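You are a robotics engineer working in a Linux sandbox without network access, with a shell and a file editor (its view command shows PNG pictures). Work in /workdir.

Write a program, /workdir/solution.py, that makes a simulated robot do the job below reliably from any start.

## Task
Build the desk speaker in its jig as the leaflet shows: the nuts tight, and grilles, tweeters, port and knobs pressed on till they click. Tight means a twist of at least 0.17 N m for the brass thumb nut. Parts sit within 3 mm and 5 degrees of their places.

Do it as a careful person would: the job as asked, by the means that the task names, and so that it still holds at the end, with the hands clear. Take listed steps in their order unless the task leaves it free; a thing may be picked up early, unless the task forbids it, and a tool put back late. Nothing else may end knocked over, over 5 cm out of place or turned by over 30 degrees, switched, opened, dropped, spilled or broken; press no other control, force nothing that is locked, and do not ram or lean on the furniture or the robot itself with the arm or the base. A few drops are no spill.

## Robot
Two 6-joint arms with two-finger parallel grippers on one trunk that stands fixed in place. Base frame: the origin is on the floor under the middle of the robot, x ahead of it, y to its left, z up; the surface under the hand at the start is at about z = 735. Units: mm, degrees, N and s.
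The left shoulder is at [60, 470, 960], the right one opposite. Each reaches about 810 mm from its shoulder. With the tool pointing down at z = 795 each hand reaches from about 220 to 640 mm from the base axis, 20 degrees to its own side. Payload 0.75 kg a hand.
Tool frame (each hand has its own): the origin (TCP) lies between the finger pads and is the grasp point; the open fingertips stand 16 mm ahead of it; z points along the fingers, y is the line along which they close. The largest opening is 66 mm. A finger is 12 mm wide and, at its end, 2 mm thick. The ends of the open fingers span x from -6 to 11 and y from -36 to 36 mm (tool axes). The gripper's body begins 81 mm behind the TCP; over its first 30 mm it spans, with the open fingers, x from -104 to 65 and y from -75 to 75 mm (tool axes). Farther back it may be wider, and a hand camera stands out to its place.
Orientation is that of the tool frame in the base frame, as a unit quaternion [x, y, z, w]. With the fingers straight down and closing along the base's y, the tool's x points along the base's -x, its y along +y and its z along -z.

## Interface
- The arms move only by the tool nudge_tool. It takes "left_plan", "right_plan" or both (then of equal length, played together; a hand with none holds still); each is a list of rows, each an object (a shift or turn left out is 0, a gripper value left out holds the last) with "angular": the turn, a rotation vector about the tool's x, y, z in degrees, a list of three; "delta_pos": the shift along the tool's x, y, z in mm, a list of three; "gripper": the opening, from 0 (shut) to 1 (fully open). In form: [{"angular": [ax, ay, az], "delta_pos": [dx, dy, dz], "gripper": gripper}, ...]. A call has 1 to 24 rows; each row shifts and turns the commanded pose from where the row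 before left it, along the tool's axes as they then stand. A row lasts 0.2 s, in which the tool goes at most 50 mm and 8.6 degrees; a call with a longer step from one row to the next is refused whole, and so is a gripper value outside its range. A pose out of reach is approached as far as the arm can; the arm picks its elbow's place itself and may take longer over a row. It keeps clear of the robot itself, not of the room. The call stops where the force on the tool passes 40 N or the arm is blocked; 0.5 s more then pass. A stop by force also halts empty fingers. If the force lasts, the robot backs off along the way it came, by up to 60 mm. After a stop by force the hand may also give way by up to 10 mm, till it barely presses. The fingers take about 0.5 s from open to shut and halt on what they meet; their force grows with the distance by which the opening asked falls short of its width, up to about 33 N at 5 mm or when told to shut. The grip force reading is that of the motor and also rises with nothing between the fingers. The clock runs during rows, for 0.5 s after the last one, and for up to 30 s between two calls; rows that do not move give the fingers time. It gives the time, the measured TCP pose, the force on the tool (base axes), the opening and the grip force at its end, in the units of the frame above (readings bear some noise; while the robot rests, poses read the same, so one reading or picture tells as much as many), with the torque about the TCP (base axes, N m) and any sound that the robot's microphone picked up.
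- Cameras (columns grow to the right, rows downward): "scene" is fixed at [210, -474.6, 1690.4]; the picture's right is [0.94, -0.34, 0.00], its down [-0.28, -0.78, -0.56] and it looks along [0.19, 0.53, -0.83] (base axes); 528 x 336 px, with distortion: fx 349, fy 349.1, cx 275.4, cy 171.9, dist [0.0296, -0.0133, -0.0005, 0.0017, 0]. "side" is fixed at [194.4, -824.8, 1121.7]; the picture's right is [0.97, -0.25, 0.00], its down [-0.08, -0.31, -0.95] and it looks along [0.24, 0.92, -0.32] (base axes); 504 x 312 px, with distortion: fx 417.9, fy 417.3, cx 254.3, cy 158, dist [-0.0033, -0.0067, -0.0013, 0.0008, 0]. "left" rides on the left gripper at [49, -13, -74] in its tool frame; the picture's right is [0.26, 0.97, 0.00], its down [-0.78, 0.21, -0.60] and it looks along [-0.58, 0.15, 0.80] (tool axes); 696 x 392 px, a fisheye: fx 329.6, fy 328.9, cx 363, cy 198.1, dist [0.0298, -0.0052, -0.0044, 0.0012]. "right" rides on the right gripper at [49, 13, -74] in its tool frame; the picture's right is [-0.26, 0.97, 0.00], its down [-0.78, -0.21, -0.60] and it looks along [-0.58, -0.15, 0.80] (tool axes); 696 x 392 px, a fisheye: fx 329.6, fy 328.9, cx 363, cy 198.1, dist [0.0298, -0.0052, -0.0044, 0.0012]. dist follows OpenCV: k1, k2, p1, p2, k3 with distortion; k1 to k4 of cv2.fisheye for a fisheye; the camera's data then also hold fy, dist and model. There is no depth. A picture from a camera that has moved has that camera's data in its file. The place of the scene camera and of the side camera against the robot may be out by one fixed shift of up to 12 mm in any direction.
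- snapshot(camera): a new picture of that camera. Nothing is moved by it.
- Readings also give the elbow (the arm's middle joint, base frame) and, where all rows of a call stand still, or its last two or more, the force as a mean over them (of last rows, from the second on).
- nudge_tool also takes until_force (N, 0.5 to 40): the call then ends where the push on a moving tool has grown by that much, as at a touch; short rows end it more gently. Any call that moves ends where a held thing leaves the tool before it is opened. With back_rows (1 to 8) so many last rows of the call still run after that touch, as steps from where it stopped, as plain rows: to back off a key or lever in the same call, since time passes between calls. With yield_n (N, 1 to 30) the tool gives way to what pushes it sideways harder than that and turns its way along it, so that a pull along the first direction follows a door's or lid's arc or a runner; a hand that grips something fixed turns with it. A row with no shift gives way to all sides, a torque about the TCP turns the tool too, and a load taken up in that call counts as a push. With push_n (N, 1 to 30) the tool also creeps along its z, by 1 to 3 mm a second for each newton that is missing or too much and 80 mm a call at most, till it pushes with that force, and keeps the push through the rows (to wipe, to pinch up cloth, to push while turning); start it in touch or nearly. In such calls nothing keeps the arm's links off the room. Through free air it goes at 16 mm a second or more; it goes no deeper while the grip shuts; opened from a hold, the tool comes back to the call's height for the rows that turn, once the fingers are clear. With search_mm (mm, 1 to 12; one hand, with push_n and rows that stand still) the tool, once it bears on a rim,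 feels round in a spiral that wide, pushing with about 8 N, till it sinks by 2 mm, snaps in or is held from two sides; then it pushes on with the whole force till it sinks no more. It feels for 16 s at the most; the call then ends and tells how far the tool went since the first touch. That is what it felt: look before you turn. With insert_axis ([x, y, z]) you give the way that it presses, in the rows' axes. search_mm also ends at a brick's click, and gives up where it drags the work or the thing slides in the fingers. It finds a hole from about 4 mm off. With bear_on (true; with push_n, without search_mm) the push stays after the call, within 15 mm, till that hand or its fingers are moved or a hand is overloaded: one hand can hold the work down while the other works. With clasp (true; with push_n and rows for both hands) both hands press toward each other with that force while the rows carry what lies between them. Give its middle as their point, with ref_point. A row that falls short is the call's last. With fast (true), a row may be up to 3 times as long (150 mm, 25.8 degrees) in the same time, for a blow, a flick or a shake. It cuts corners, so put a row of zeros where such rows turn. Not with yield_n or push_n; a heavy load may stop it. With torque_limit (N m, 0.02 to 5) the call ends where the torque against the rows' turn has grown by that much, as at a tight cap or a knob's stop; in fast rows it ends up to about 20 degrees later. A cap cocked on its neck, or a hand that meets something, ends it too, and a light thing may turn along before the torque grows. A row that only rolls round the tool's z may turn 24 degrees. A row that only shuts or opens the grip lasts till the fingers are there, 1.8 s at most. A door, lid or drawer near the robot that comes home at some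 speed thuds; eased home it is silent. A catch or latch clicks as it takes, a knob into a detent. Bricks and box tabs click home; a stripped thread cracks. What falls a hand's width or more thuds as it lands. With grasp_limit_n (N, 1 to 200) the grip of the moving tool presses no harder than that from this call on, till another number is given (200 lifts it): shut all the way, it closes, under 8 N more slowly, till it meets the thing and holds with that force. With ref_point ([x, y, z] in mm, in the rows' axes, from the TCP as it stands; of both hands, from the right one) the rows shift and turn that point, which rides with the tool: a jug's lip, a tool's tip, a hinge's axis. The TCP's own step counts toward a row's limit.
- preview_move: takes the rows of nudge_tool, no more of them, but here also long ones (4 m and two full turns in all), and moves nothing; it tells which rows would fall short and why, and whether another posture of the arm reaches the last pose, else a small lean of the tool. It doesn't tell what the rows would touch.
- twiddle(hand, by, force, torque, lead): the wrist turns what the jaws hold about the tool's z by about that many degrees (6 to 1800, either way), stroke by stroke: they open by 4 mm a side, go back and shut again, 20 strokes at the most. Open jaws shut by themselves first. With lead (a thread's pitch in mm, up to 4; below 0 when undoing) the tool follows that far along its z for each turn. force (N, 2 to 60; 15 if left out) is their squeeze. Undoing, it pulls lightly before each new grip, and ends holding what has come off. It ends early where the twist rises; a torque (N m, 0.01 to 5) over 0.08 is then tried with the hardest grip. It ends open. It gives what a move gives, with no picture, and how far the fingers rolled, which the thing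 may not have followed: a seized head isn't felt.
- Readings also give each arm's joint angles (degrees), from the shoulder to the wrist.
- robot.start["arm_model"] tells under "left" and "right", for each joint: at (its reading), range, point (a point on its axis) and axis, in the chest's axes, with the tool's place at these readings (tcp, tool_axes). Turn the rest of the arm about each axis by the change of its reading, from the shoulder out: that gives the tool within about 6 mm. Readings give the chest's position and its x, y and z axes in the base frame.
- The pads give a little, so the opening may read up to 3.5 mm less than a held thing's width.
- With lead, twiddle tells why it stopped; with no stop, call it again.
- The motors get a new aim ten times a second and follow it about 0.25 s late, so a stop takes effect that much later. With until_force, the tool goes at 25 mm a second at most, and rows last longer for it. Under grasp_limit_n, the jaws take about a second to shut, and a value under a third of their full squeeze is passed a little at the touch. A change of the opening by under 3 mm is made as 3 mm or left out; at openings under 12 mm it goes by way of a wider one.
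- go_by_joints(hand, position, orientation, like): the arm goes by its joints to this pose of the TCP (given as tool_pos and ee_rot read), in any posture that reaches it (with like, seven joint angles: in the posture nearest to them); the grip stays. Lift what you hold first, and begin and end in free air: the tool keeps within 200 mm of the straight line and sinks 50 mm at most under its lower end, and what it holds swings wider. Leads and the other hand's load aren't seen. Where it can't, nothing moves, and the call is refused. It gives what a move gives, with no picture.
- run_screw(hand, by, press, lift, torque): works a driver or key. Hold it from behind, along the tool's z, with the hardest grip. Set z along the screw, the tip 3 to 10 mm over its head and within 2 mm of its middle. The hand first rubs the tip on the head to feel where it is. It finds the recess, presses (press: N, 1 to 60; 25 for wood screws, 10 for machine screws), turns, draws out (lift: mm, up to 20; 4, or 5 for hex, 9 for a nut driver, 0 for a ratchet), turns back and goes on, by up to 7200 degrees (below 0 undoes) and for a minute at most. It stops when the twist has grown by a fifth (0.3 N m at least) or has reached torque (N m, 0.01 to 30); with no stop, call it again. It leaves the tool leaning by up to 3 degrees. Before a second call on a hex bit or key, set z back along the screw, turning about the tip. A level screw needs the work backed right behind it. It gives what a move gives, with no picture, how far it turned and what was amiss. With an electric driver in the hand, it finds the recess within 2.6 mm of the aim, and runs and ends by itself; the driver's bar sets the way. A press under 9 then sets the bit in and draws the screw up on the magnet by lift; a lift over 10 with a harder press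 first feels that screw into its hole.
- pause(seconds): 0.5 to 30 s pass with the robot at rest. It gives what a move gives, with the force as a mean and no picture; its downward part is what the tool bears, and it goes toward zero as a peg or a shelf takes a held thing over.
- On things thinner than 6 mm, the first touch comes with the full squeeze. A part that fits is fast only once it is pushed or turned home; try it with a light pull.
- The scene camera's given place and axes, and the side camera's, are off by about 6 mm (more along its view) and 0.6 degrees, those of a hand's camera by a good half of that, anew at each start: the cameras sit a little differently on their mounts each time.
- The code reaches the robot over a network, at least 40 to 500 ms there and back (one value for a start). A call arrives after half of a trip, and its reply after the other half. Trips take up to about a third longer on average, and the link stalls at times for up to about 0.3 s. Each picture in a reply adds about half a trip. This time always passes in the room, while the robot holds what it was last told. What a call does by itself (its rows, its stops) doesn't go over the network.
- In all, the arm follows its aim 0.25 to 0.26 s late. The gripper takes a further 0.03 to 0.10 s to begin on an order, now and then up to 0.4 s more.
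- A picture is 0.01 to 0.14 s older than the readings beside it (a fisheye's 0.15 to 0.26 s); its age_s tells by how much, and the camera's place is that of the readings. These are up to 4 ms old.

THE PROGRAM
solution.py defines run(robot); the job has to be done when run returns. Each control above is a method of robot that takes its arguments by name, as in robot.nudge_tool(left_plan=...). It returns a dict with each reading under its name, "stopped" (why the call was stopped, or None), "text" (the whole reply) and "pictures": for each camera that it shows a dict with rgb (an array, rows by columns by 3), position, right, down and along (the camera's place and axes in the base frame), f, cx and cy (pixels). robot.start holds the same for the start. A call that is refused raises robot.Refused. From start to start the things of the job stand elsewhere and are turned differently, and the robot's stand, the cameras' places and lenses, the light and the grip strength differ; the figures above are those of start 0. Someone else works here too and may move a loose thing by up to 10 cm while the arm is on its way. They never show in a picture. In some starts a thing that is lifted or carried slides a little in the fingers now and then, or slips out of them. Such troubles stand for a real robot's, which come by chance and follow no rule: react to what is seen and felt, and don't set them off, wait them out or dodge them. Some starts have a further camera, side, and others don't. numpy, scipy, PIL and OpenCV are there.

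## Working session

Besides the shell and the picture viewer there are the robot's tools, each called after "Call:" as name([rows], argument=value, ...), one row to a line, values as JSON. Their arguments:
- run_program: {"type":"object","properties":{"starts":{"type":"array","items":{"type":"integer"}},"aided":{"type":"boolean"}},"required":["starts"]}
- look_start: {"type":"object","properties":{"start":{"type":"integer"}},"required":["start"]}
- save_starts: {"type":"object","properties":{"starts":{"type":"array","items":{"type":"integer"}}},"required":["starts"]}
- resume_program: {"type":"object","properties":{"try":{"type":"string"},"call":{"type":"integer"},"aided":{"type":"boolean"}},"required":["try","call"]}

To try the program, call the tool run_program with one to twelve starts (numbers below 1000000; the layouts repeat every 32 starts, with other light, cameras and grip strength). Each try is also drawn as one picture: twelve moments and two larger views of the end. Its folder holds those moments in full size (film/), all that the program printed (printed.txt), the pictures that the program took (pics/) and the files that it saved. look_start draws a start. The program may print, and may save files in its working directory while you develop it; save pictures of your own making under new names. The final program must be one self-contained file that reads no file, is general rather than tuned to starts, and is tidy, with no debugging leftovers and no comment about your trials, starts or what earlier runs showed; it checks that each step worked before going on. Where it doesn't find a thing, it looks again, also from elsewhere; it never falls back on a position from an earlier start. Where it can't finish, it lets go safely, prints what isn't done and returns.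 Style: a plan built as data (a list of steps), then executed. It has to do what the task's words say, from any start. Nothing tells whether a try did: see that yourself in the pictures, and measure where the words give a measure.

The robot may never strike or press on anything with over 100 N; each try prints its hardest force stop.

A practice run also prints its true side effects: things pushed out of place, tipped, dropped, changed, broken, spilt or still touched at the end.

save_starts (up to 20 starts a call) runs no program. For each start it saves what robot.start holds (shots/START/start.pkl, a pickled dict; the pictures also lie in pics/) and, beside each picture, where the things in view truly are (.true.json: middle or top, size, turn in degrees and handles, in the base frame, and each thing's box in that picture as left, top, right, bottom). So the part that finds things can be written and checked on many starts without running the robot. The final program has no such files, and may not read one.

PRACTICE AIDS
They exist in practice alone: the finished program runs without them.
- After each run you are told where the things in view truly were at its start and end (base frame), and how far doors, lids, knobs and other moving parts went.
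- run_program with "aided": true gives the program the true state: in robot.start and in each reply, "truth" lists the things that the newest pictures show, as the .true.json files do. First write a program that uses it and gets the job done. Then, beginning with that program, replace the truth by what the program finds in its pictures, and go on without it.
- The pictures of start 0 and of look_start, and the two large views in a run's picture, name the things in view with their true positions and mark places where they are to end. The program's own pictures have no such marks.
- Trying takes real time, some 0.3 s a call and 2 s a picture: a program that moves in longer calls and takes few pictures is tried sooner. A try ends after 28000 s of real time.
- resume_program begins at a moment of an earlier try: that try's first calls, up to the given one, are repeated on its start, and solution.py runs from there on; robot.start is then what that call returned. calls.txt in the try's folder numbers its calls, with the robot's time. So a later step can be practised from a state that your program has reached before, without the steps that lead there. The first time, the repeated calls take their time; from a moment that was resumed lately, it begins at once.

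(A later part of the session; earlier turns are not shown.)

```bash
cd /workdir; cat src/k_hand.py src/m_run.py; cat tmp/devtail.py
```

```text
# ---------------------------------------------------------------------------------------------
# Taking a part, and feeling it into its seat
# ---------------------------------------------------------------------------------------------

CAUGHT = 2.4  # a part that stays this far above where it was sent has caught on something
SCRUB_FORCE, SCRUB_DRAG = 2.6, 2.0
WALL_FORCE = 0.35
LONGEST_DESCENT = 24.0  # of the open fingers, before it is checked that nothing is in their way
PRESSED_IN = 1.8  # by this much the readings take a hand to be too low after it has pressed
LANES = (0, 1.5, 0, -1.5, -3, -1, 1, 3, 1, -2)


class Handler(Scout):
    @property
    def held(self):
        """The pose of the held part."""
        return self.arms.tool(self.hold.side) @ inv(self.hold.G)

    @property
    def foot(self):
        """The middle of the held part's underside, in tool axes."""
        return inv(self.hold.G)[:3, 3]

    def height_over(self, T):
        return (self.held - T)[2, 3]

    def felt(self, target):
        """The target, shifted level to under the held part."""
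        return shifted(target, (self.held - target)[:3, 3] * (1, 1, 0))

    def carry(self, T, speed, rest=2):
        self.arms.go(self.hold.side, T @ self.hold.G, speed, rest=rest)

    def settle(self, T):
        """Brings the held part over a pose more closely than one move does."""
        aim = T
        for _ in range(4):
            self.carry(aim, CREEP)
            miss = (T - self.held)[:3, 3] * (1, 1, 0)
            trace("settle", twist_between(T, self.held, T[:3, 3]))
            if np.linalg.norm(miss) < 0.6:
                return
            aim = shifted(aim, 0.4 * miss)

    def grasp(self, part, hold, goal):
        """Brings the open fingers down to a pose and shuts them on the part. Tells whether they hold it."""
        arms, kind, side, width = self.arms, part.kind, hold.side, hold.grip.width
        clear = (arms.tool(side) - goal)[2, 3]
        for height in np.linspace(clear, 0, int(clear / LONGEST_DESCENT) + 2)[1:]:
            arms.go(side, lifted(goal, height), 2 * CREEP, rest=2)
            miss = (inv(lifted(goal, height)) @ arms.tool(side))[:3, 3]
            trace("down", miss)
            if miss[2] < (-6 if height else -4):
                arms.rise(side, clear - height + 7)
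                return False
        arms.play(Motion(arms, side).grip(0), grasp_limit_n=kind.squeeze)
        trace("shut", arms.width(side), arms.reply[side + "_grip_force"], (inv(goal) @ arms.tool(side))[:3, 3])
        if not 0.6 * width < arms.width(side) < width + 3:
            self.open_and_rise(side, max(width, arms.width(side)) + RELEASE_SLACK, clear + 7)
            return False
        self.hold, hold.G = hold, hold.G @ pose(miss * (1, 0, 1))
        arms.load[side], arms.gripped[side] = (kind.weight, apply(inv(hold.G), kind.middle)), arms.width(side)
        return True

    def pick(self, part, leg):
        arms, hold, kind, side = self.arms, leg.hold, part.kind, leg.hold.side
        part.T = part.T @ leg.first_turn
        found = self.sight(self.look_over(part, hold), part, 30, 6.0)
        if found:
            self.close_in(side, lifted(part.T @ hold.G, kind.height - hold.grip.point[2] + 8), hold.grip.width + PICK_SLACK)
            found = not kind.round or self.sight(arms.look(side), part, 10, 2.0)
        if not (found and self.grasp(part, hold, part.T @ hold.G)):
            self.bench.awkward.append(part.T @ hold.G)
            raise Lost("the fingers did not get hold of it" if found else "it is not where it was")
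        hold.G, hold.planned = leg.last_turn @ hold.G, leg.last_turn @ hold.planned
        arms.rise(side, 25)

    def open_and_rise(self, side, opening, height):
        """Eases off whatever the hand bears, opens it and lifts it clear."""
        arms = self.arms
        arms.unload(side)
        here = arms.tool(side)
        motion = Motion(arms, side).to(here).rest(1).grip(opening)
        arms.play(motion.through(sum(paced(arms.path(side, here, lifted(here, height)), GENTLE), [])))

    def let_go(self, part):
        hold, part.T, self.hold = self.hold, self.held, None
        top = max(part.T[2, 3] + part.kind.height, self.bench.relief(part).top_under(part.T[:3, 3]))
        self.open_and_rise(hold.side, hold.grip.width + RELEASE_SLACK,
                           top + 10 - apply(self.arms.tool(hold.side), TIP)[2])

    def feed(self, target, floor, free=()):
        """Lowers the held part by steps to a height over a pose, with long ones through the free heights.

        Tells whether it got there without catching."""
        while True:
            height = self.height_over(target)
            stride = min(14, height - free[0]) if free and free[0] + 4.5 < height < free[1] else 4.5
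            height = max(floor, height - stride)
            self.carry(lifted(target, height), max(CREEP, stride / 2))
            trace("feed", height, twist_between(target, self.held, target[:3, 3]))
            if self.height_over(target) > height + CAUGHT:
                return False
            if height == floor:
                return True

    def scrub(self, target, radius, lanes=LANES):
        """Rubs the held part about on what it has caught on. Tells whether it sank.

        The arm is stiff only toward its shoulder, so the strokes go that way while their lane drifts aside."""
        side, caught = self.hold.side, self.height_over(target)
        self.arms.play(Motion(self.arms, side).to(lifted(target, caught) @ self.hold.G, -SCRUB_FORCE * UP, self.foot).rest(2))
        trace("lean", twist_between(target, self.held, target[:3, 3]))
        if self.height_over(target) < caught - 2:
            return True
        out = unit((target[:3, 3] - SHOULDER[side]) * (1, 1, 0))
        aside = np.cross(UP, out)
        lane, bias = (self.held - target)[:3, 3] @ aside, 0.0
        for count, goal in enumerate(lanes):
            motion = Motion(self.arms, side)
            turn = upright(0, 0, 0, np.degrees(1.2 / radius) * np.sin(2.4 * count) if radius else 0)
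            for row in range(9):
                way = (-1) ** (count + row // 3)
                swing = way * (2 * (row % 3) - 1) / 3 * (1.6 + 0.12 * count)
                T = shifted(target, swing * out + (bias + lane + (goal - lane) * (row + 1) / 9) * aside + caught * UP)
                motion.to(T @ turn @ self.hold.G, way * SCRUB_DRAG * out - SCRUB_FORCE * UP, self.foot)
            self.arms.play(motion)
            offset = (self.held - target)[:3, 3]
            trace("scrub", goal, offset @ aside, offset @ out, offset[2], twist_between(target, self.held, target[:3, 3])[3:])
            if offset[2] < caught - 2:
                return True
            lane, bias = goal, np.clip(bias + 0.6 * (goal - offset @ aside), -4, 4)
        return False

    def work_down(self, kind, target, floor, enough, free=()):
        """Feeds the held part down, scrubbing where it catches above the height that is enough.

        Gives the pose that it then is over, or None where it doesn't go on."""
        for _ in range(6):
            if self.feed(target, floor, free) or self.height_over(target) <= enough:
                return target
            if not self.scrub(target, 0 if kind.round else kind.radius, () if kind is DIVIDER else LANES):
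                break
            target = self.felt(target)
        return None

    def line_up(self, part, step):
        """Brings the held part to just over its first touch. Gives the pose that it is to be let go at, as seen."""
        seen = None
        for _ in range(4):
            view = self.arms.look(self.hold.side)
            self.see_held(view, part)
            fit = self.see_host(view)
            if fit and (seen is None or fit.count > seen.count / 2):
                seen = fit
            if seen is None:
                raise Trouble("the cabinet does not show")
            ready = lifted(seen.T @ step.release @ step.slant.pose(), step.entry + 6)
            miss = twist_between(self.held, ready, ready[:3, 3])
            trace("line up", miss)
            if np.linalg.norm(miss[:2]) < 3 and -8 < miss[2] < 2.5 and np.linalg.norm(miss[3:]) < 2.0:
                break
            self.carry(ready, GENTLE, rest=3)
        return seen.T @ step.release

    def dip(self, part, step, target):
        """Puts the part's lowest corner in, brings that up to the walls, and rights the part about it.

        Gives the seat's pose as felt, or None where the corner doesn't go in."""
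        slant, depth = step.slant, step.entry - step.slant.depth
        if slant is SQUARE:
            return target
        if self.work_down(part.kind, target @ slant.pose(), depth, depth + CAUGHT) is None:
            return None
        off_wall = unit(target[:3, :3] @ slant.shift)
        aside = np.cross(UP, off_wall)
        target = shifted(target, apply(self.held - target @ slant.pose(), slant.corner) @ aside * aside)
        trace("corner in", twist_between(target @ slant.pose(), self.held, apply(target, slant.corner) + depth * UP))
        poses = [lifted(target @ slant.pose(*shares), depth) @ self.hold.G for shares in slant.righting]
        self.arms.play(Motion(self.arms, self.hold.side).through(poses, -WALL_FORCE * off_wall, self.foot).rest(2))
        trace("dipped", twist_between(target, self.held, target[:3, 3] + depth * UP))
        return self.felt(target)

    def insert(self, part, step):
        """Works the held part down into its seat, with a new look for each try. Gives the seat's pose."""
        for _ in range(3):
            aimed = self.line_up(part, step)
            target = self.dip(part, step, aimed)
            if target is not None:
                target = self.work_down(part.kind, target, -2.0, min(6.5, 0.55 * step.entry), (8, step.entry - 7))
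            if target is not None:
                return target
            self.back_out(aimed, step)
        raise Trouble("it does not go in")

    def back_out(self, target, step):
        self.arms.rise(self.hold.side, step.entry + 12 - self.height_over(target), 2 * CREEP, rest=3)

    def square(self, part):
        """Levels a divider in the grip, and feels how far it stands out, by pressing its edge on the cabinet's end wall."""
        hold, side = self.hold, self.hold.side
        hold.G = turned(hold.G, hold.planned[:3, :3] @ hold.G[:3, :3].T, apply(hold.G, PINCH))
        wall = self.bench.cabinet @ pose((0, MIRROR[side] * END_WALL, RIM))
        self.travel(side, lifted(wall, 18) @ hold.G, part)
        self.feed(wall, -16.0, (6, 30))
        self.arms.press(side, (9,), PINCH, 8 * wall[:3, 0])
        trace("squared", twist_between(wall, self.held, wall[:3, 3]))
        if abs(self.height_over(wall)) < 18:
            hold.G = lifted(hold.G, self.height_over(wall) + PRESSED_IN)
        self.arms.rise(side, 20)


# ---------------------------------------------------------------------------------------------
# The plan, in the leaflet's order
# ---------------------------------------------------------------------------------------------

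# The fingers have room beside the battery only while they lean away from the near wall.
LEANING = Slant((18.5, 0, 0), (0, 15, 0), (-0.7, 0, 0))
# A pad is let fall the last bit, from a hand that leans away from the divider.
PAD_RELEASES = {s: Slant((0, 0, 0), (-4 * s, 0, 0), (0, 0, 12)) for s in SIGNS}
TO_THE_WALL = [(1, 0.5), (1, 0), (1, -0.2), (0.85, -0.2), (0.7, -0.3)]
BATTERY_CORNER = Slant((18.5, 33, 0), (-4, 0, 0), (-2, -3, 0), 5,
                       TO_THE_WALL + [(0.55, -0.4), (0.4, -0.5), (0.2, -0.5), (0, -0.5)])
# A divider's far end swings to and fro as it comes down, to find its slot.
DIVIDER_CORNER = Slant((-60.4, 0, 0), (0, -8, 0), (2.5, 0, 0), 11,
                       TO_THE_WALL + [(0.6 - 0.6 * row / 16, -0.6, 2 * np.sin(row * np.pi / 4)) for row in range(17)])

PLAN = [
    Step(BATTERY, (-26, 0, FLOOR), 7.5, "lay_in", release=LEANING, slant=BATTERY_CORNER, hover=(0, 0, 28)),
    Step(AMPLIFIER, (31, 0, FLOOR), 9.0, "lay_in", hover=(-3, 0, 28)),
    Step(DIVIDER, (0, -42, FLOOR), 61.0, "slide_in", slant=DIVIDER_CORNER, stop=(0, 42, FLOOR)),
    Step(DIVIDER, (0, 42, FLOOR), 61.0, "slide_in", slant=DIVIDER_CORNER),
    *[Step(PAD, (0, s * 84.5, FLOOR), 49.0, "bed_down", release=PAD_RELEASES[s]) for s in (-1, 1)],
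    Step(BAFFLE, (0, 0, RIM), 20.0, "lay_in", hover=(36, 0, 28), slack=8),
    *[Step(NUT, (x, y, FACE), 8.3, "screw_on", hover=(0, 0, 22)) for x, y in STUDS],
    *[Step(DRIVER, (-18, y, FACE - 21), 21.0, "lay_in") for y in (78, -78)],
    *[Step(GRILLE, (-18, y, FACE), 9.0, "click_in") for y in (78, -78)],
    Step(PORT, (-26, 0, FACE - 35.4), 35.4, "click_in"),
    *[Step(TWEETER, (38, y, FACE - 10.5), 10.5, "click_in") for y in (78, -78)],
    *[Step(KNOB, (39, y, FACE + 1), 10.0, "click_in") for y in (16, -16)],
]


def run(robot):
    builder, left = Builder(robot), list(PLAN)
    try:
        builder.survey()
        builder.prepare(PLAN)
        while left:
            builder.fit(left[0])
            left.pop(0)
    except Trouble as trouble:
        print(f"Stopped: {trouble}. Not fitted: {', '.join(step.kind.name for step in left)}.")
    builder.withdraw()


# ---- development only ----
import pickle as _pickle, traceback as _traceback, time as _time
np.set_printoptions(suppress=True, precision=2, linewidth=250)
_LOG, _STATE = [], {"calls": 0, "time": 0.0, "file": None}


def _short(x):
    if isinstance(x, (float, np.floating)): return "%.2f" % x
    if isinstance(x, np.ndarray): return "[" + " ".join("%.1f" % v if abs(v) >= 10 else "%.2f" % v for v in x.ravel()) + "]"
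    if isinstance(x, tuple): return "(" + " ".join(map(_short, x)) + ")"
    return str(x)


def trace(*a):
    if _STATE["file"] is None: _STATE["file"] = open("trace.txt", "w")
    print("%d %.0fs" % (_STATE["calls"], _STATE["time"]), *map(_short, a), file=_STATE["file"], flush=True)


def trace_fit(tag, view, things, others=()):
    im = (255 * (np.clip(view.image, 0, 255) / 255.) ** .8 * np.where(view.free, 1, .8)[..., None]).astype(np.uint8)[..., ::-1]
    z = cv2.warpAffine(im, np.array([[2, 0, 0], [0, 2, 0]], float), (1392, 784), flags=cv2.INTER_CUBIC)
    for sh, T in things:
        rows, st = sh.seen(view, T, [o for o in others if o[1] is not T], most=5000)
        if not len(rows): continue
        px, n = view.normals(apply(T, rows[:, :3]), rows[:, 3:6] @ T[:3, :3].T); off, m = view.edge_offsets(px, n, st, 2)
        for p, o, k in zip(px, off, m):
            cv2.circle(z, tuple(np.rint(p * 32).astype(int)), 18, (0, 255, 0) if abs(o) < 1 and k > .02 else (255, 0, 255), -1, cv2.LINE_AA, 4)
    cv2.imwrite("o%04d_%s.jpg" % (_STATE["calls"], tag), z, [cv2.IMWRITE_JPEG_QUALITY, 85])
    _LOG.append(dict(fit=tag, call=_STATE["calls"], side=view.side, q=view.q, cam=view.T, tool=view.tool, poses=[T for _, T in things]))


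class _Proxy:
    def __init__(self, robot):
        self._robot, self.start, self.Refused = robot, robot.start, robot.Refused
        _LOG.append(dict(start=self._slim(robot.start)))

    @staticmethod
    def _slim(r):
        r = dict(r)
        if r.get("pictures"): r["pictures"] = {c: {k: v for k, v in p.items() if k != "rgb"} for c, p in r["pictures"].items()}
        return r

    def __getattr__(self, name):
        def call(**kw):
            _STATE["calls"] += 1
            if _STATE["time"] > _STATE.get("limit", 2900): raise RuntimeError("time limit")
            try: r = getattr(self._robot, name)(**kw)
            except self.Refused as e:
                trace("REFUSED", name, str(e)[:200]); _LOG.append(dict(name=name, kw=kw, refused=str(e))); raise
            _STATE["time"] = r.get("time", _STATE["time"])
            _LOG.append(dict(name=name, kw=kw, reply=self._slim(r)))
            odd = [l for l in r["text"].split("\n") if l and not (l.startswith(("left_", "right_", "chest", "time", "stops so far")) or "joints allow" in l)]
            if name != "snapshot" and (odd or r.get("stopped")): trace("SAID", name, r.get("stopped"), " | ".join(odd)[:420])
            return r
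        return call


_FULL = list(PLAN)


def _variant_short():
    _STATE["limit"] = 900


def _variant_shallow():
    DIVIDER.grips = DIVIDER.grips[1:]


def _run(robot):
    builder = Builder(robot)
    builder.survey()
    try: builder.prepare(_FULL)
    except Trouble as trouble:
        print(trouble); trace("FAILED prepare", trouble)
        with suppress(Trouble): builder.put_down()
    for step in PLAN:
        try:
            builder.fit(step)
        except Trouble as trouble:
            print(trouble); trace("FAILED", step.kind.name, trouble)
            with suppress(Trouble): builder.put_down()
    builder.withdraw()


def run(robot):
    global PLAN
    key = tuple(round(v) for v in robot.start["left_tool_pos"])
    near = [k for k in _STEPS if np.abs(np.subtract(k, key)).max() < 3] or [k for k in _STEPS if k == (0, 0, 0)]
    if near:
        PLAN = [PLAN[i] for i in _STEPS[near[0]][0]]
        for name in _STEPS[near[0]][1]: globals()['_variant_' + name]()
    began = _time.time()
    try: _run(_Proxy(robot))
    except Exception: print(_traceback.format_exc()[-900:])
    finally:
        print("robot %.0f s, real %.0f s, %d calls" % (_STATE["time"], _time.time() - began, _STATE["calls"]))
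        _pickle.dump(_LOG, open("log.pkl", "wb"))
```

```bash
cd /workdir; cat src/g_arms.py src/j_move.py
```

```text
# ---------------------------------------------------------------------------------------------
# Moving the soft arms
# ---------------------------------------------------------------------------------------------

JOINT_STIFFNESS = np.array([0.75, 4.6, 4.0, 0.18, 0.7, 0.18])  # N m a degree
TRAVEL, GENTLE, CREEP = 32.0, 12.0, 3.5  # millimetres a row
TURN_SPEED = 6.5  # degrees a row
MOST_ROLL, LEAST_BEND, MOST_SPIN = 125.0, 22.0, 165.0  # of the wrist's three joints
MOST_ROWS = 24
NO_FORCE = np.zeros(3)


class Trouble(Exception):
    """Something did not go as planned."""


class Lost(Trouble):
    """A part is not where it was thought to be."""


def joint_lag(side, q, heading):
    """How far each joint's command has to lead it while it moves in its heading."""
    weight = weight_torques(side, q)
    sag = np.array([0, -0.14, 0, 0, 0, 0]) - weight * (0, 0.126, 0.125, 0.3, 0.2, 0)
    return sag + heading * np.array([0.15, 0.18 + 0.083 * weight[1], 0.36, 0.15, 0.17, 0.14])


def lead_for(side, q, force, point):
    """How far each joint's command has to lead it for a point of the hand to press with that force."""
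    J = jacobian(side, q, apply(chain(side, q)[2], point))
    return np.degrees(J[:3].T @ force) / 1000 / JOINT_STIFFNESS


def yaw_and_tilt(T):
    R = T[:3, :3] @ FINGERS_DOWN
    return yaw_of(R), rotvec(rot_z(-yaw_of(R)) @ R)


def within_reach(side, T, longest):
    """The pose, drawn level toward the shoulder till the arm reaches it."""
    w = wrist_of(T) - SHOULDER[side]
    excess = np.hypot(w[0], w[1]) - np.sqrt(max(longest ** 2 - w[2] ** 2, 1))
    return shifted(T, -max(excess, 0) * unit(w * (1, 1, 0)))


def strain(side, path):
    """By how many degrees a path takes the wrist nearer to its limits than it is at the ends."""
    roll, bend, spin = np.array([joints_of(side, path(s))[3:] for s in np.linspace(0, 1, 17)]).T
    excess = np.array([np.abs(roll) - MOST_ROLL, LEAST_BEND - bend, np.abs(np.unwrap(spin, period=360)) - MOST_SPIN])
    return np.maximum(excess.max(1) - np.maximum(excess[:, [0, -1]].max(1), 0), 0).sum() + 360 * (excess[2, -1] > 20)


def straight(side, A, B, longest):
    """The path from A to B. The hand turns the way round that its wrist allows, if need be pointing down meanwhile."""
    (yaw_a, tilt_a), (yaw_b, tilt_b) = yaw_and_tilt(A), yaw_and_tilt(B)

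    def path(turn, righting):
        def at(s):
            tilt = (tilt_a + s * (tilt_b - tilt_a)) * (1 - righting * np.sin(np.pi * s))
            R = rot_z(yaw_a + s * turn) @ rot(tilt) @ FINGERS_DOWN
            return within_reach(side, pose(A[:3, 3] + s * (B[:3, 3] - A[:3, 3]), R), longest)
        return at

    short = wrap(yaw_b - yaw_a)
    paths = [path(turn, righting) for turn in (short, short - np.copysign(360, short)) for righting in (0, 0.5, 1)]
    return paths[0] if strain(side, paths[0]) < 1 else min(paths, key=lambda at: round(strain(side, at)))


def paced(path, speed, turn_speed=TURN_SPEED):
    """Poses along a path, one for each row, in runs that start and end softly."""
    marks = np.linspace(0, 1, 21)
    poses = [path(s) for s in marks]
    steps = [twist_between(A, B, A[:3, 3]) for A, B in zip(poses, poses[1:])]
    effort = np.cumsum([0] + [max(np.linalg.norm(step[:3]) / speed, np.linalg.norm(step[3:]) / turn_speed, 1e-6)
                              for step in steps])
    runs = int(np.ceil(effort[-1] / 18))
    count = int(np.ceil(effort[-1] / runs + 1.6))
    ramp = np.minimum(np.arange(count), np.arange(count)[::-1]) + 1
    share = np.cumsum(np.minimum(ramp / 3, 1))
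    return [[path(s) for s in np.interp((run + share / share[-1]) / runs * effort[-1], effort, marks)]
            for run in range(runs)]


class Motion:
    """The rows of one hand's move. Each joint's command leads it by its friction, its sag and the force to be borne."""

    def __init__(self, arms, side, fast=False):
        self.arms, self.side, self.fast, self.rows = arms, side, fast, []
        self.aim, self.reached, self.heading = arms.aim[side], arms.joints(side), np.zeros(6)

    def to(self, T, force=NO_FORCE, point=TIP):
        """Takes the tool to a true pose, where a point of the hand presses with a force."""
        side, (weight, middle) = self.side, self.arms.load[self.side]
        q = self.arms.calibration.joints(side, T)
        push = lead_for(side, q, force, point)
        moving = np.abs(q - self.reached) > 0.025
        self.heading = np.where(moving, np.sign(q - self.reached), np.where(np.abs(push) > 0.4, np.sign(push), self.heading))
        self.reached = np.where(moving, q, self.reached)
        goal = chain(side, q + joint_lag(side, q, self.heading) + lead_for(side, q, weight * UP, middle) + push)[2]
        step = twist_between(self.aim, goal, self.aim[:3, 3])
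        count = int(max(np.linalg.norm(step[:3]) / 49, np.linalg.norm(step[3:]) / 8.5) / (3 if self.fast else 1)) + 1
        for left in range(count, 0, -1):
            step = inv(self.aim) @ goal
            shift, turn = np.round(step[:3, 3] / left, 1), np.round(rotvec(step[:3, :3]) / left, 2)
            self.rows.append({"delta_pos": shift.tolist(), "angular": turn.tolist()})
            self.aim = self.aim @ pose(shift, rot(turn))
        return self

    def through(self, poses, force=NO_FORCE, point=TIP):
        for T in poses:
            self.to(T, force, point)
        return self

    def grip(self, opening, wait=True):
        """Sets the opening, in a row of its own or along with the first one."""
        if wait:
            self.rows.append({})
        self.rows[-1 if wait else 0]["gripper"] = float(np.clip(opening / FULL_OPENING, 0, 1))
        return self

    def rest(self, count):
        self.rows += [{} for _ in range(count)]
        return self


class Arms:
    """Keeps the arms' readings and commands, and takes the hands to true poses."""

    def __init__(self, robot):
        self.robot, self.reply = robot, robot.start
        self.calibration = Calibration()
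        self.given = {side: inv(self.reading(side)) @ picture_pose(robot.start["pictures"][side]) for side in SIDES}
        self.aim = {side: self.reading(side) for side in SIDES}
        self.anchored = dict.fromkeys(SIDES, False)
        self.load = dict.fromkeys(SIDES, (0.0, TIP))
        self.gripped = dict.fromkeys(SIDES)
        self.snaps = 0

    def reading(self, side):
        return pose(self.reply[side + "_tool_pos"], Rotation.from_quat(self.reply[side + "_ee_rot"]).as_matrix())

    def joints(self, side):
        return blended_joints(side, self.reply[side + "_joint angles"], self.reading(side))

    def tool(self, side):
        return self.calibration.tool(side, self.joints(side))

    def width(self, side):
        return float(self.reply[side + "_width"])

    def twist(self, side):
        """The clockwise torque about the upright that the last joint is bearing."""
        along = self.reading(side)[:3, 2]
        return float(np.dot(self.reply[side + "_torque"], along) / along[2])

    def call(self, control, **arguments):
        try:
            self.reply = getattr(self.robot, control)(**arguments)
        except self.robot.Refused as refusal:
            raise Trouble(f"{control} was refused: {refusal}") from refusal
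        self.snaps += "snap" in self.reply["text"] or "click" in self.reply["text"]

    def anchor(self, side):
        """Puts the command at a known pose after a stop has moved it. The hand has to be in free air."""
        if self.anchored[side] and self.joints(side)[4] > 0:
            return
        q = joints_of(side, self.reading(side))
        T = chain(side, q + joint_lag(side, q, np.zeros(6)))[2]
        position, orientation = T[:3, 3].round(1), Rotation.from_matrix(T[:3, :3]).as_quat().round(3)
        with suppress(Trouble):
            self.call("go_by_joints", hand=side, position=position.tolist(), orientation=orientation.tolist(),
                      like=np.insert(q * JOINT_SIGNS[side], 2, 0).round(1).tolist())
            self.aim[side], self.anchored[side] = pose(position, Rotation.from_quat(orientation).as_matrix()), True

    def play(self, *motions, **options):
        """Runs the hands' motions together. Tells whether all rows ran."""
        length = max(len(motion.rows) for motion in motions)
        if any(motion.fast for motion in motions):
            options["fast"] = True
        for motion in motions:
            self.aim[motion.side] = motion.rest(length - len(motion.rows)).aim
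        for first in range(0, length, MOST_ROWS):
            self.call("nudge_tool", **options, **{
                motion.side + "_plan": motion.rows[first:first + MOST_ROWS] for motion in motions})
            stopped = self.reply["stopped"] or "out of reach" in self.reply["text"]
            for side in (motion.side for motion in motions):
                if stopped:
                    self.aim[side], self.anchored[side] = self.reading(side), False
                if self.gripped[side] and (self.width(side) < 0.6 * self.gripped[side]
                                           or "left the tool" in self.reply["text"]):
                    self.unload(side)
                    raise Lost("it slipped out of the fingers")
            if stopped:
                return False
        return True

    def unload(self, side):
        self.load[side], self.gripped[side] = (0.0, TIP), None

    def path(self, side, A, B):
        return straight(side, A, B, self.calibration.longest(side))

    def follow(self, side, path, speed, opening=None, rest=0, force=NO_FORCE, point=TIP):
        runs = paced(path, speed)
        for run in runs:
            motion = Motion(self, side).through(run, force, point).rest(rest if run is runs[-1] else 0)
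            if not self.play(motion if opening is None else motion.grip(opening, wait=False)):
                return False
        return True

    def go(self, side, T, speed=TRAVEL, **options):
        """Moves a hand straight to a true pose. Tells whether nothing stopped it."""
        return self.follow(side, self.path(side, self.tool(side), T), speed, **options)

    def go_both(self, goals, rest=0):
        self.play(*[Motion(self, side).through(sum(paced(self.path(side, self.tool(side), goal), TRAVEL), [])).rest(rest)
                    for side, goal in goals.items()])

    def rise(self, side, height, speed=GENTLE, **options):
        return self.go(side, lifted(self.tool(side), height), speed, **options)

    def press(self, side, forces, point, slide=np.zeros(3)):
        """Bears down at a point of the hand, harder by stages till something snaps. Tells whether it did.

        slide: how far the hand is moved along during a stage."""
        snaps, last = self.snaps, 2.0
        for force in forces:
            here, motion = self.tool(side), Motion(self, side)
            for share in np.linspace(0, 1, int((force - last) / 2.5 + np.linalg.norm(slide) / 2) + 2)[1:]:
                motion.to(shifted(here, share * slide), -(last + share * (force - last)) * UP, point)
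            ran, last = self.play(motion.rest(2)), force
            trace("press", force, twist_between(here, self.tool(side), apply(here, point)), self.reply[side + "_force"])
            if self.snaps > snaps or not ran:
                break
        if ran:
            here, motion = self.tool(side), Motion(self, side)
            for force in np.linspace(last, 0, int(last / 5) + 2)[1:]:
                motion.to(here, -force * UP, point)
            self.play(motion.rest(1))
        return self.snaps > snaps

    def snapshot(self, side):
        """A picture of a hand's camera. The hand has to be at rest."""
        try:
            return self.robot.snapshot(camera=side)["pictures"][side]
        except self.robot.Refused as refusal:
            raise Trouble(f"no picture: {refusal}") from refusal

    def look(self, side, picture=None):
        return HandView(self.calibration, side, picture or self.snapshot(side), self.given[side], self.width(side))


class HandView(View):
    """A picture with the joint readings that it was taken at, and with the fingers masked."""

    def __init__(self, calibration, side, picture, given, width):
        self.side, self.q = side, joints_of(side, picture_pose(picture) @ inv(given))
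        super().__init__(picture, calibration.camera(side, self.q))
        self.tool = calibration.tool(side, self.q)
        for corners in finger_pieces(width):
            self.hide(apply(self.tool, corners))
        self.gains = white_balance(self)

    def recalibrate(self, calibration):
        self.T, self.tool = calibration.camera(self.side, self.q), calibration.tool(self.side, self.q)

# ---------------------------------------------------------------------------------------------
# Getting about, and looking
# ---------------------------------------------------------------------------------------------

LOOK_BACK = 58.0
# How a part may sit otherwise in the grip, as it was taken and after a slide: twists in tool axes if crisp, else in its own.
CRISP_LEEWAYS = [1.2, 0.5, 1.2, 0.8, 1.0, 0.8], [4.0, 0.8, 5.0, 2.0, 9.0, 2.0]
ROUND_LEEWAYS = [1.2, 0.5, 1.2, 0.4, 0.5, 0.4], [4.0, 0.8, 5.0, 0.5, 0.8, 0.5]
VAGUE_LEEWAYS = [3.0, 0.5, 0.6, 0.4, 1.0, 0.4], [4.0, 0.6, 2.5, 0.4, 9.0, 0.4]
SHIFTS = [(0, 0, 0, 0, 0, 0), (0, 0, 4, 0, 0, 0), (4, 0, 0, 0, 0, 0), (-4, 0, 0, 0, 0, 0)]
PIVOTS = [(0, 0, 0, 0, 7, 0), (0, 0, 0, 0, -7, 0)]
SWING_LEEWAY = [0.6, 0.4, 0.6, 0.4, 8.0, 0.4]
# How a part may sit otherwise in its seat, as twists in the base's axes.
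SEAT_LEEWAYS = {DIVIDER: [1, 0.5, 6, 0.4, 3, 0.4], PAD: [3, 3, 0.7, 0.3, 0.3, 3]}


def covariance(T, leeway):
    """A leeway that is given in a pose's axes, as a covariance in the base's."""
    axes = np.kron(np.eye(2), T[:3, :3])
    return axes @ np.diag(np.square(leeway)) @ axes.T


def station(side, x, y, z, yaw=0.0, pitch=0.0):
    """A pose of the left hand, or its mirror image for the right one."""
    return pose((x, MIRROR[side] * y, z), pointing(MIRROR[side] * yaw, pitch))


def parking(side):
    return station(side, 330, 430, 1000)


def vantage(side, point, height, turn):
    """A pose from which a hand's camera looks down on a point of the table, clear of the robot's body."""
    bearing = np.degrees(np.arctan2(*(point[:2] - SHOULDER[side][:2])[::-1])) + turn
    x, y = point[:2] - 0.4 * height * rot_z(bearing)[:2, 0]
    return pose((max(x, TRUNK_FRONT + 100), y, TABLE + height), pointing(bearing, -5))


def overlook(part, hold):
    """A pose behind the grasp from which the whole of the part shows between the open fingers, a divider's face too."""
    kind = part.kind
    along = apply(inv(hold.G), kind.shape.rigid_edges[:, :3])[:, 0]
    back = np.clip(max(along.mean() + 10, along.max() - 22), 0, 55)
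    aside = -40 * MIRROR[hold.side] * (kind is DIVIDER)
    return part.T @ hold.G @ pose((back, aside, hold.grip.point[2] - kind.height - LOOK_BACK))


class Scout:
    """Moves the hands over the bench and keeps track of where things are."""

    def __init__(self, robot):
        self.arms = Arms(robot)
        self.calibration = self.arms.calibration
        self.bench = Bench(self.calibration)
        self.hold = None

    def travel(self, side, goal, part=None, opening=None, rest=3):
        """Takes a hand, with the part that it may hold, over everything on the way to a pose."""
        arms, relief = self.arms, self.bench.relief(part)
        other = SIDES[1 - SIDES.index(side)]
        if distance(arms.tool(other), parking(other)) > 40 and distance(goal, parking(side)) > 1:
            self.travel(other, parking(other), rest=0)
        points = hand_points(side, round(max(opening or 0, arms.width(side))))
        droop = np.zeros(len(points))
        if part:
            load = apply(inv(self.hold.G), part.kind.shape.rigid_edges[:, :3])
            points, droop = np.vstack([points, load]), np.r_[droop, 4 + 0.12 * np.linalg.norm(load - PINCH, axis=1)]
        start = arms.tool(side)
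        samples = [arms.path(side, start, goal)(s) for s in np.linspace(0, 1, 30)]
        wanting = [relief.depths(apply(T, points) - droop[:, None] * UP)[-1] + 14 for T in samples]
        level = max([T[2, 3] + more for T, more in zip(samples, wanting) if more > 0], default=0)
        if level > start[2, 3] + 2:
            arms.rise(side, level - start[2, 3], 20)
        arms.anchor(side)
        start, above = arms.tool(side), lifted(goal, max(0, level - goal[2, 3]))
        path, last = arms.path(side, start, above), level < goal[2, 3] + 2
        allowed = [relief.overreach(apply(T, points)) for T in (start, above)]

        def clear_of_stands(s):
            excess = relief.overreach(apply(path(s), points)) - np.interp(s, (0, 1), allowed)
            return shifted(path(s), np.array([-max(excess, 0), 0, 0]))

        if not (arms.follow(side, clear_of_stands, TRAVEL, opening, rest * last)
                and (last or arms.go(side, goal, 20, rest=rest))):
            raise Trouble(f"the {side} arm was stopped on its way")

    def close_in(self, side, goal, opening):
        """Takes an empty hand a short way to a pose: straight where nothing is in between."""
        arms, relief = self.arms, self.bench.relief()
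        path, points = arms.path(side, arms.tool(side), goal), hand_points(side, opening)
        depths = [relief.depths(apply(path(s), points))[1] for s in np.linspace(0, 1, 12)]
        if max(depths) > max(0, depths[-1]):
            arms.go(side, lifted(goal, (arms.tool(side) - goal)[2, 3]), GENTLE, opening=opening)
        arms.go(side, goal, GENTLE, opening=opening, rest=3)

    def look_over(self, part, hold):
        """A picture from behind a grasp."""
        T = overlook(part, hold)
        depth = self.bench.relief().depths(apply(T, hand_points(hold.side, FULL_OPENING)))[2]
        self.travel(hold.side, lifted(T, max(0, depth + 4)), opening=FULL_OPENING)
        return self.arms.look(hold.side)

    def look_along(self, side):
        """A picture along the cabinet from one of its ends, in which the table behind it shows too."""
        x, y = self.bench.cabinet[:2, 3] * (1, MIRROR[side])
        self.travel(side, station(side, x + 30, y + 215, 985, -80), opening=FULL_OPENING)
        return self.arms.look(side)

    def survey(self):
        """Finds the cameras' mounts, the cabinet and the kit's parts."""
        arms, bench, pictures = self.arms, self.bench, {side: [] for side in SIDES}
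        for side in SIDES:
            arms.anchor(side)
        for left, right, wanted in ((290, 290, True), (480, 100, True), (290, 290, False), (100, 480, True)):
            arms.go_both({"left": station("left", 350, left, 1035, 0, -14),
                          "right": station("right", 350, right, 1035, 0, -14)}, rest=3)
            for side in SIDES * wanted:
                pictures[side].append(arms.snapshot(side))
        for side in SIDES:
            self.calibration.mount[side] = find_mount([arms.robot.start["pictures"][side], *pictures[side]], arms.given[side])
        views = [arms.look(side, picture) for side in SIDES for picture in pictures[side]]
        if not bench.find_cabinet(views):
            raise Trouble("the cabinet is not in sight")
        views += [self.look_along(side) for side in SIDES]
        bench.calibrate(views)
        bench.find_parts(views)
        trace("calibration", self.calibration.x)
        trace("lacking", [kind.name for kind in bench.lacking()])

    def look_for(self, kind, near=None):
        """Looks for a part of a kind about a place, and then all over the bench."""
        grid = [self.bench.cabinet[:3, 3] + (x, y, 0) for x in (-150, 50) for y in range(-440, 441, 220)]
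        if near is not None:
            grid = [near, near] + sorted(grid, key=lambda point: np.linalg.norm(point - near))
        for count, point in enumerate(grid):
            side = min(SIDES, key=lambda side: np.linalg.norm(point - SHOULDER[side]))
            self.arms.rise(side, max(0, TABLE + 130 - self.arms.tool(side)[2, 3]), 20)
            self.travel(side, vantage(side, point, 170, 35 * MIRROR[side] * (count % 2)), opening=FULL_OPENING)
            view = self.arms.look(side)
            part = self.bench.find_stray(view, kind, point)
            trace("look for", kind.name, point, bool(part), part and part.T[:3, 3])
            trace_fit("stray", view, self.bench.others()[-1:] * bool(part))
            if part:
                return part
        raise Trouble(f"no {kind.name} is to be seen")

    def sight(self, view, part, radius, leeway):
        """Finds a standing part near where it was. Tells whether the picture shows it there."""
        kind, others, T = part.kind, self.bench.things(part) + self.bench.fixtures, part.T
        leeway = [leeway, leeway, 2.5, 0.5, 0.5, 0.01 if kind.round else leeway]
        fit = view.search(kind.shape, T, leeway, apply(T, kind.middle), radius, others)
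        score = quality(view, kind, fit, others) if fit.count else 0.0
        trace("sight", kind.name, fit.share, fit.count, score, twist_between(T, fit.T, T[:3, 3]))
        trace_fit("sight", view, [(kind.shape, fit.T)], others)
        if score < 0.38:
            return False
        ray = apply(fit.T, kind.level * UP) - view.eye
        higher = (fit.T - T)[2, 3]
        part.T = shifted(fit.T, ray / ray[2] * (0.6 * kind.crisp * np.clip(higher, -4, 4) - higher))
        return True

    def see_held(self, view, part):
        """Finds how the part sits in the fingers."""
        hold, kind = self.hold, part.kind
        shape = pad_shape(self.arms.width(hold.side) + 0.75) if kind is PAD else kind.shape
        T, pads = view.tool @ inv(hold.G), apply(view.tool, PINCH)
        axes = np.kron(np.eye(2), view.tool[:3, :3])
        leeways = ROUND_LEEWAYS if kind.round else CRISP_LEEWAYS if kind.crisp else VAGUE_LEEWAYS
        tight, loose = (covariance(view.tool if kind.crisp else T, leeway) for leeway in leeways)
        best = max(Fit(T, share=0.3), view.fit(shape, T, tight, pads, (), (8, 5, 3, 2)), key=lambda fit: fit.share)
        slid = max((view.fit(shape, twisted(T, axes @ twist, pads), loose, pads, (), (12, 8, 5, 3, 2), T)
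                    for twist in SHIFTS + PIVOTS * (not kind.round)), key=lambda fit: fit.share)
        trace("held", kind.name, best.share, best.count, axes.T @ twist_between(T, best.T, pads),
              slid.share, axes.T @ twist_between(T, slid.T, pads))
        best = slid if slid.share > best.share + 0.12 else best
        trace_fit("held", view, [(shape, best.T)])
        hold.G, part.T = inv(best.T) @ view.tool, best.T

    def see_swing(self, view, part, cabinet):
        """Finds how far a part that is part way into the cabinet has swung about the fingers' pads."""
        shape, others = part.kind.shape, [(self.bench.host, cabinet)]
        T, pads = view.tool @ inv(self.hold.G), apply(view.tool, PINCH)
        leeway = covariance(view.tool, SWING_LEEWAY)
        best = max((view.fit(shape, turned(T, rot(angle * view.tool[:3, 1]), pads), leeway, pads, others, (8, 5, 3, 2), T)
                    for angle in range(-12, 13, 3)), key=lambda fit: fit.share)
        trace("swing", best.share, best.count, twist_between(T, best.T, pads))
        trace_fit("swing", view, [(shape, best.T)], others)
        self.hold.G, part.T = inv(best.T) @ view.tool, best.T

    def see_host(self, view, *without):
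        """Finds the cabinet in a picture. Gives the fit, or None."""
        shape, T, others = self.bench.host, self.bench.cabinet, self.bench.others(*without)
        fit = view.search(shape, T, [3, 3, 2.5, 0.7, 0.7, 1.0], apply(view.tool, TIP), 20, others)
        trace("host", fit.share, fit.count, twist_between(T, fit.T, apply(view.tool, TIP)))
        trace_fit("host", view, [(shape, fit.T)] + [
            pair for pair in others if np.linalg.norm(pair[1][:3, 3] - apply(view.tool, TIP)) < 90], others)
        return fit if fit.share > 0.35 and fit.count > 20 else None

    def see_seated(self, view, part, seat):
        """Finds a part about a pose in the cabinet's axes. Gives that pose and the part's as they show, or None."""
        kind, believed = part.kind, self.bench.cabinet
        host = kind is not BAFFLE and self.see_host(view, part)
        cabinet = host.T if host else believed
        others = [(shape, cabinet @ inv(believed) @ T) for shape, T in self.bench.things(part)]
        T = cabinet @ seat
        middle = apply(T, kind.middle)
        leeway = np.array(SEAT_LEEWAYS.get(kind, [3, 3, 4, 3, 3, 0.01 if kind.round else 3]))
        fit = view.fit(kind.shape, T, leeway, middle, others, (8, 5, 3, 2))
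        if kind is DIVIDER:
            wedged = [view.fit(kind.shape, twisted(T, np.array([0, 0, height, 0, tilt, 0]), middle), leeway,
                               middle + height * UP, others, (12, 8, 5, 3, 2))
                      for height in range(6, 55, 6) for tilt in (0, -5, 5)]
            best = max((fit, *wedged), key=lambda fit: fit.share * fit.count * ((fit.T - T)[2, 3] > -4))
            fit = best if best.share > fit.share + 0.08 or (fit.T - T)[2, 3] < -4 else fit
        elif fit.share < 0.6:
            wider = view.search(kind.shape, T, leeway * (2, 2, 1, 1, 1, 2), middle, 30, others)
            fit = wider if wider.share > fit.share + 0.1 else fit
        score = quality(view, kind, fit, others) if fit.count else 0.0
        trace("seated", kind.name, fit.share, fit.count, score, twist_between(T, fit.T, middle))
        trace_fit("seated", view, [(kind.shape, fit.T)], others)
        if score < 0.2:
            return None
        part.T = believed @ inv(cabinet) @ fit.T
        return T, fit.T
```

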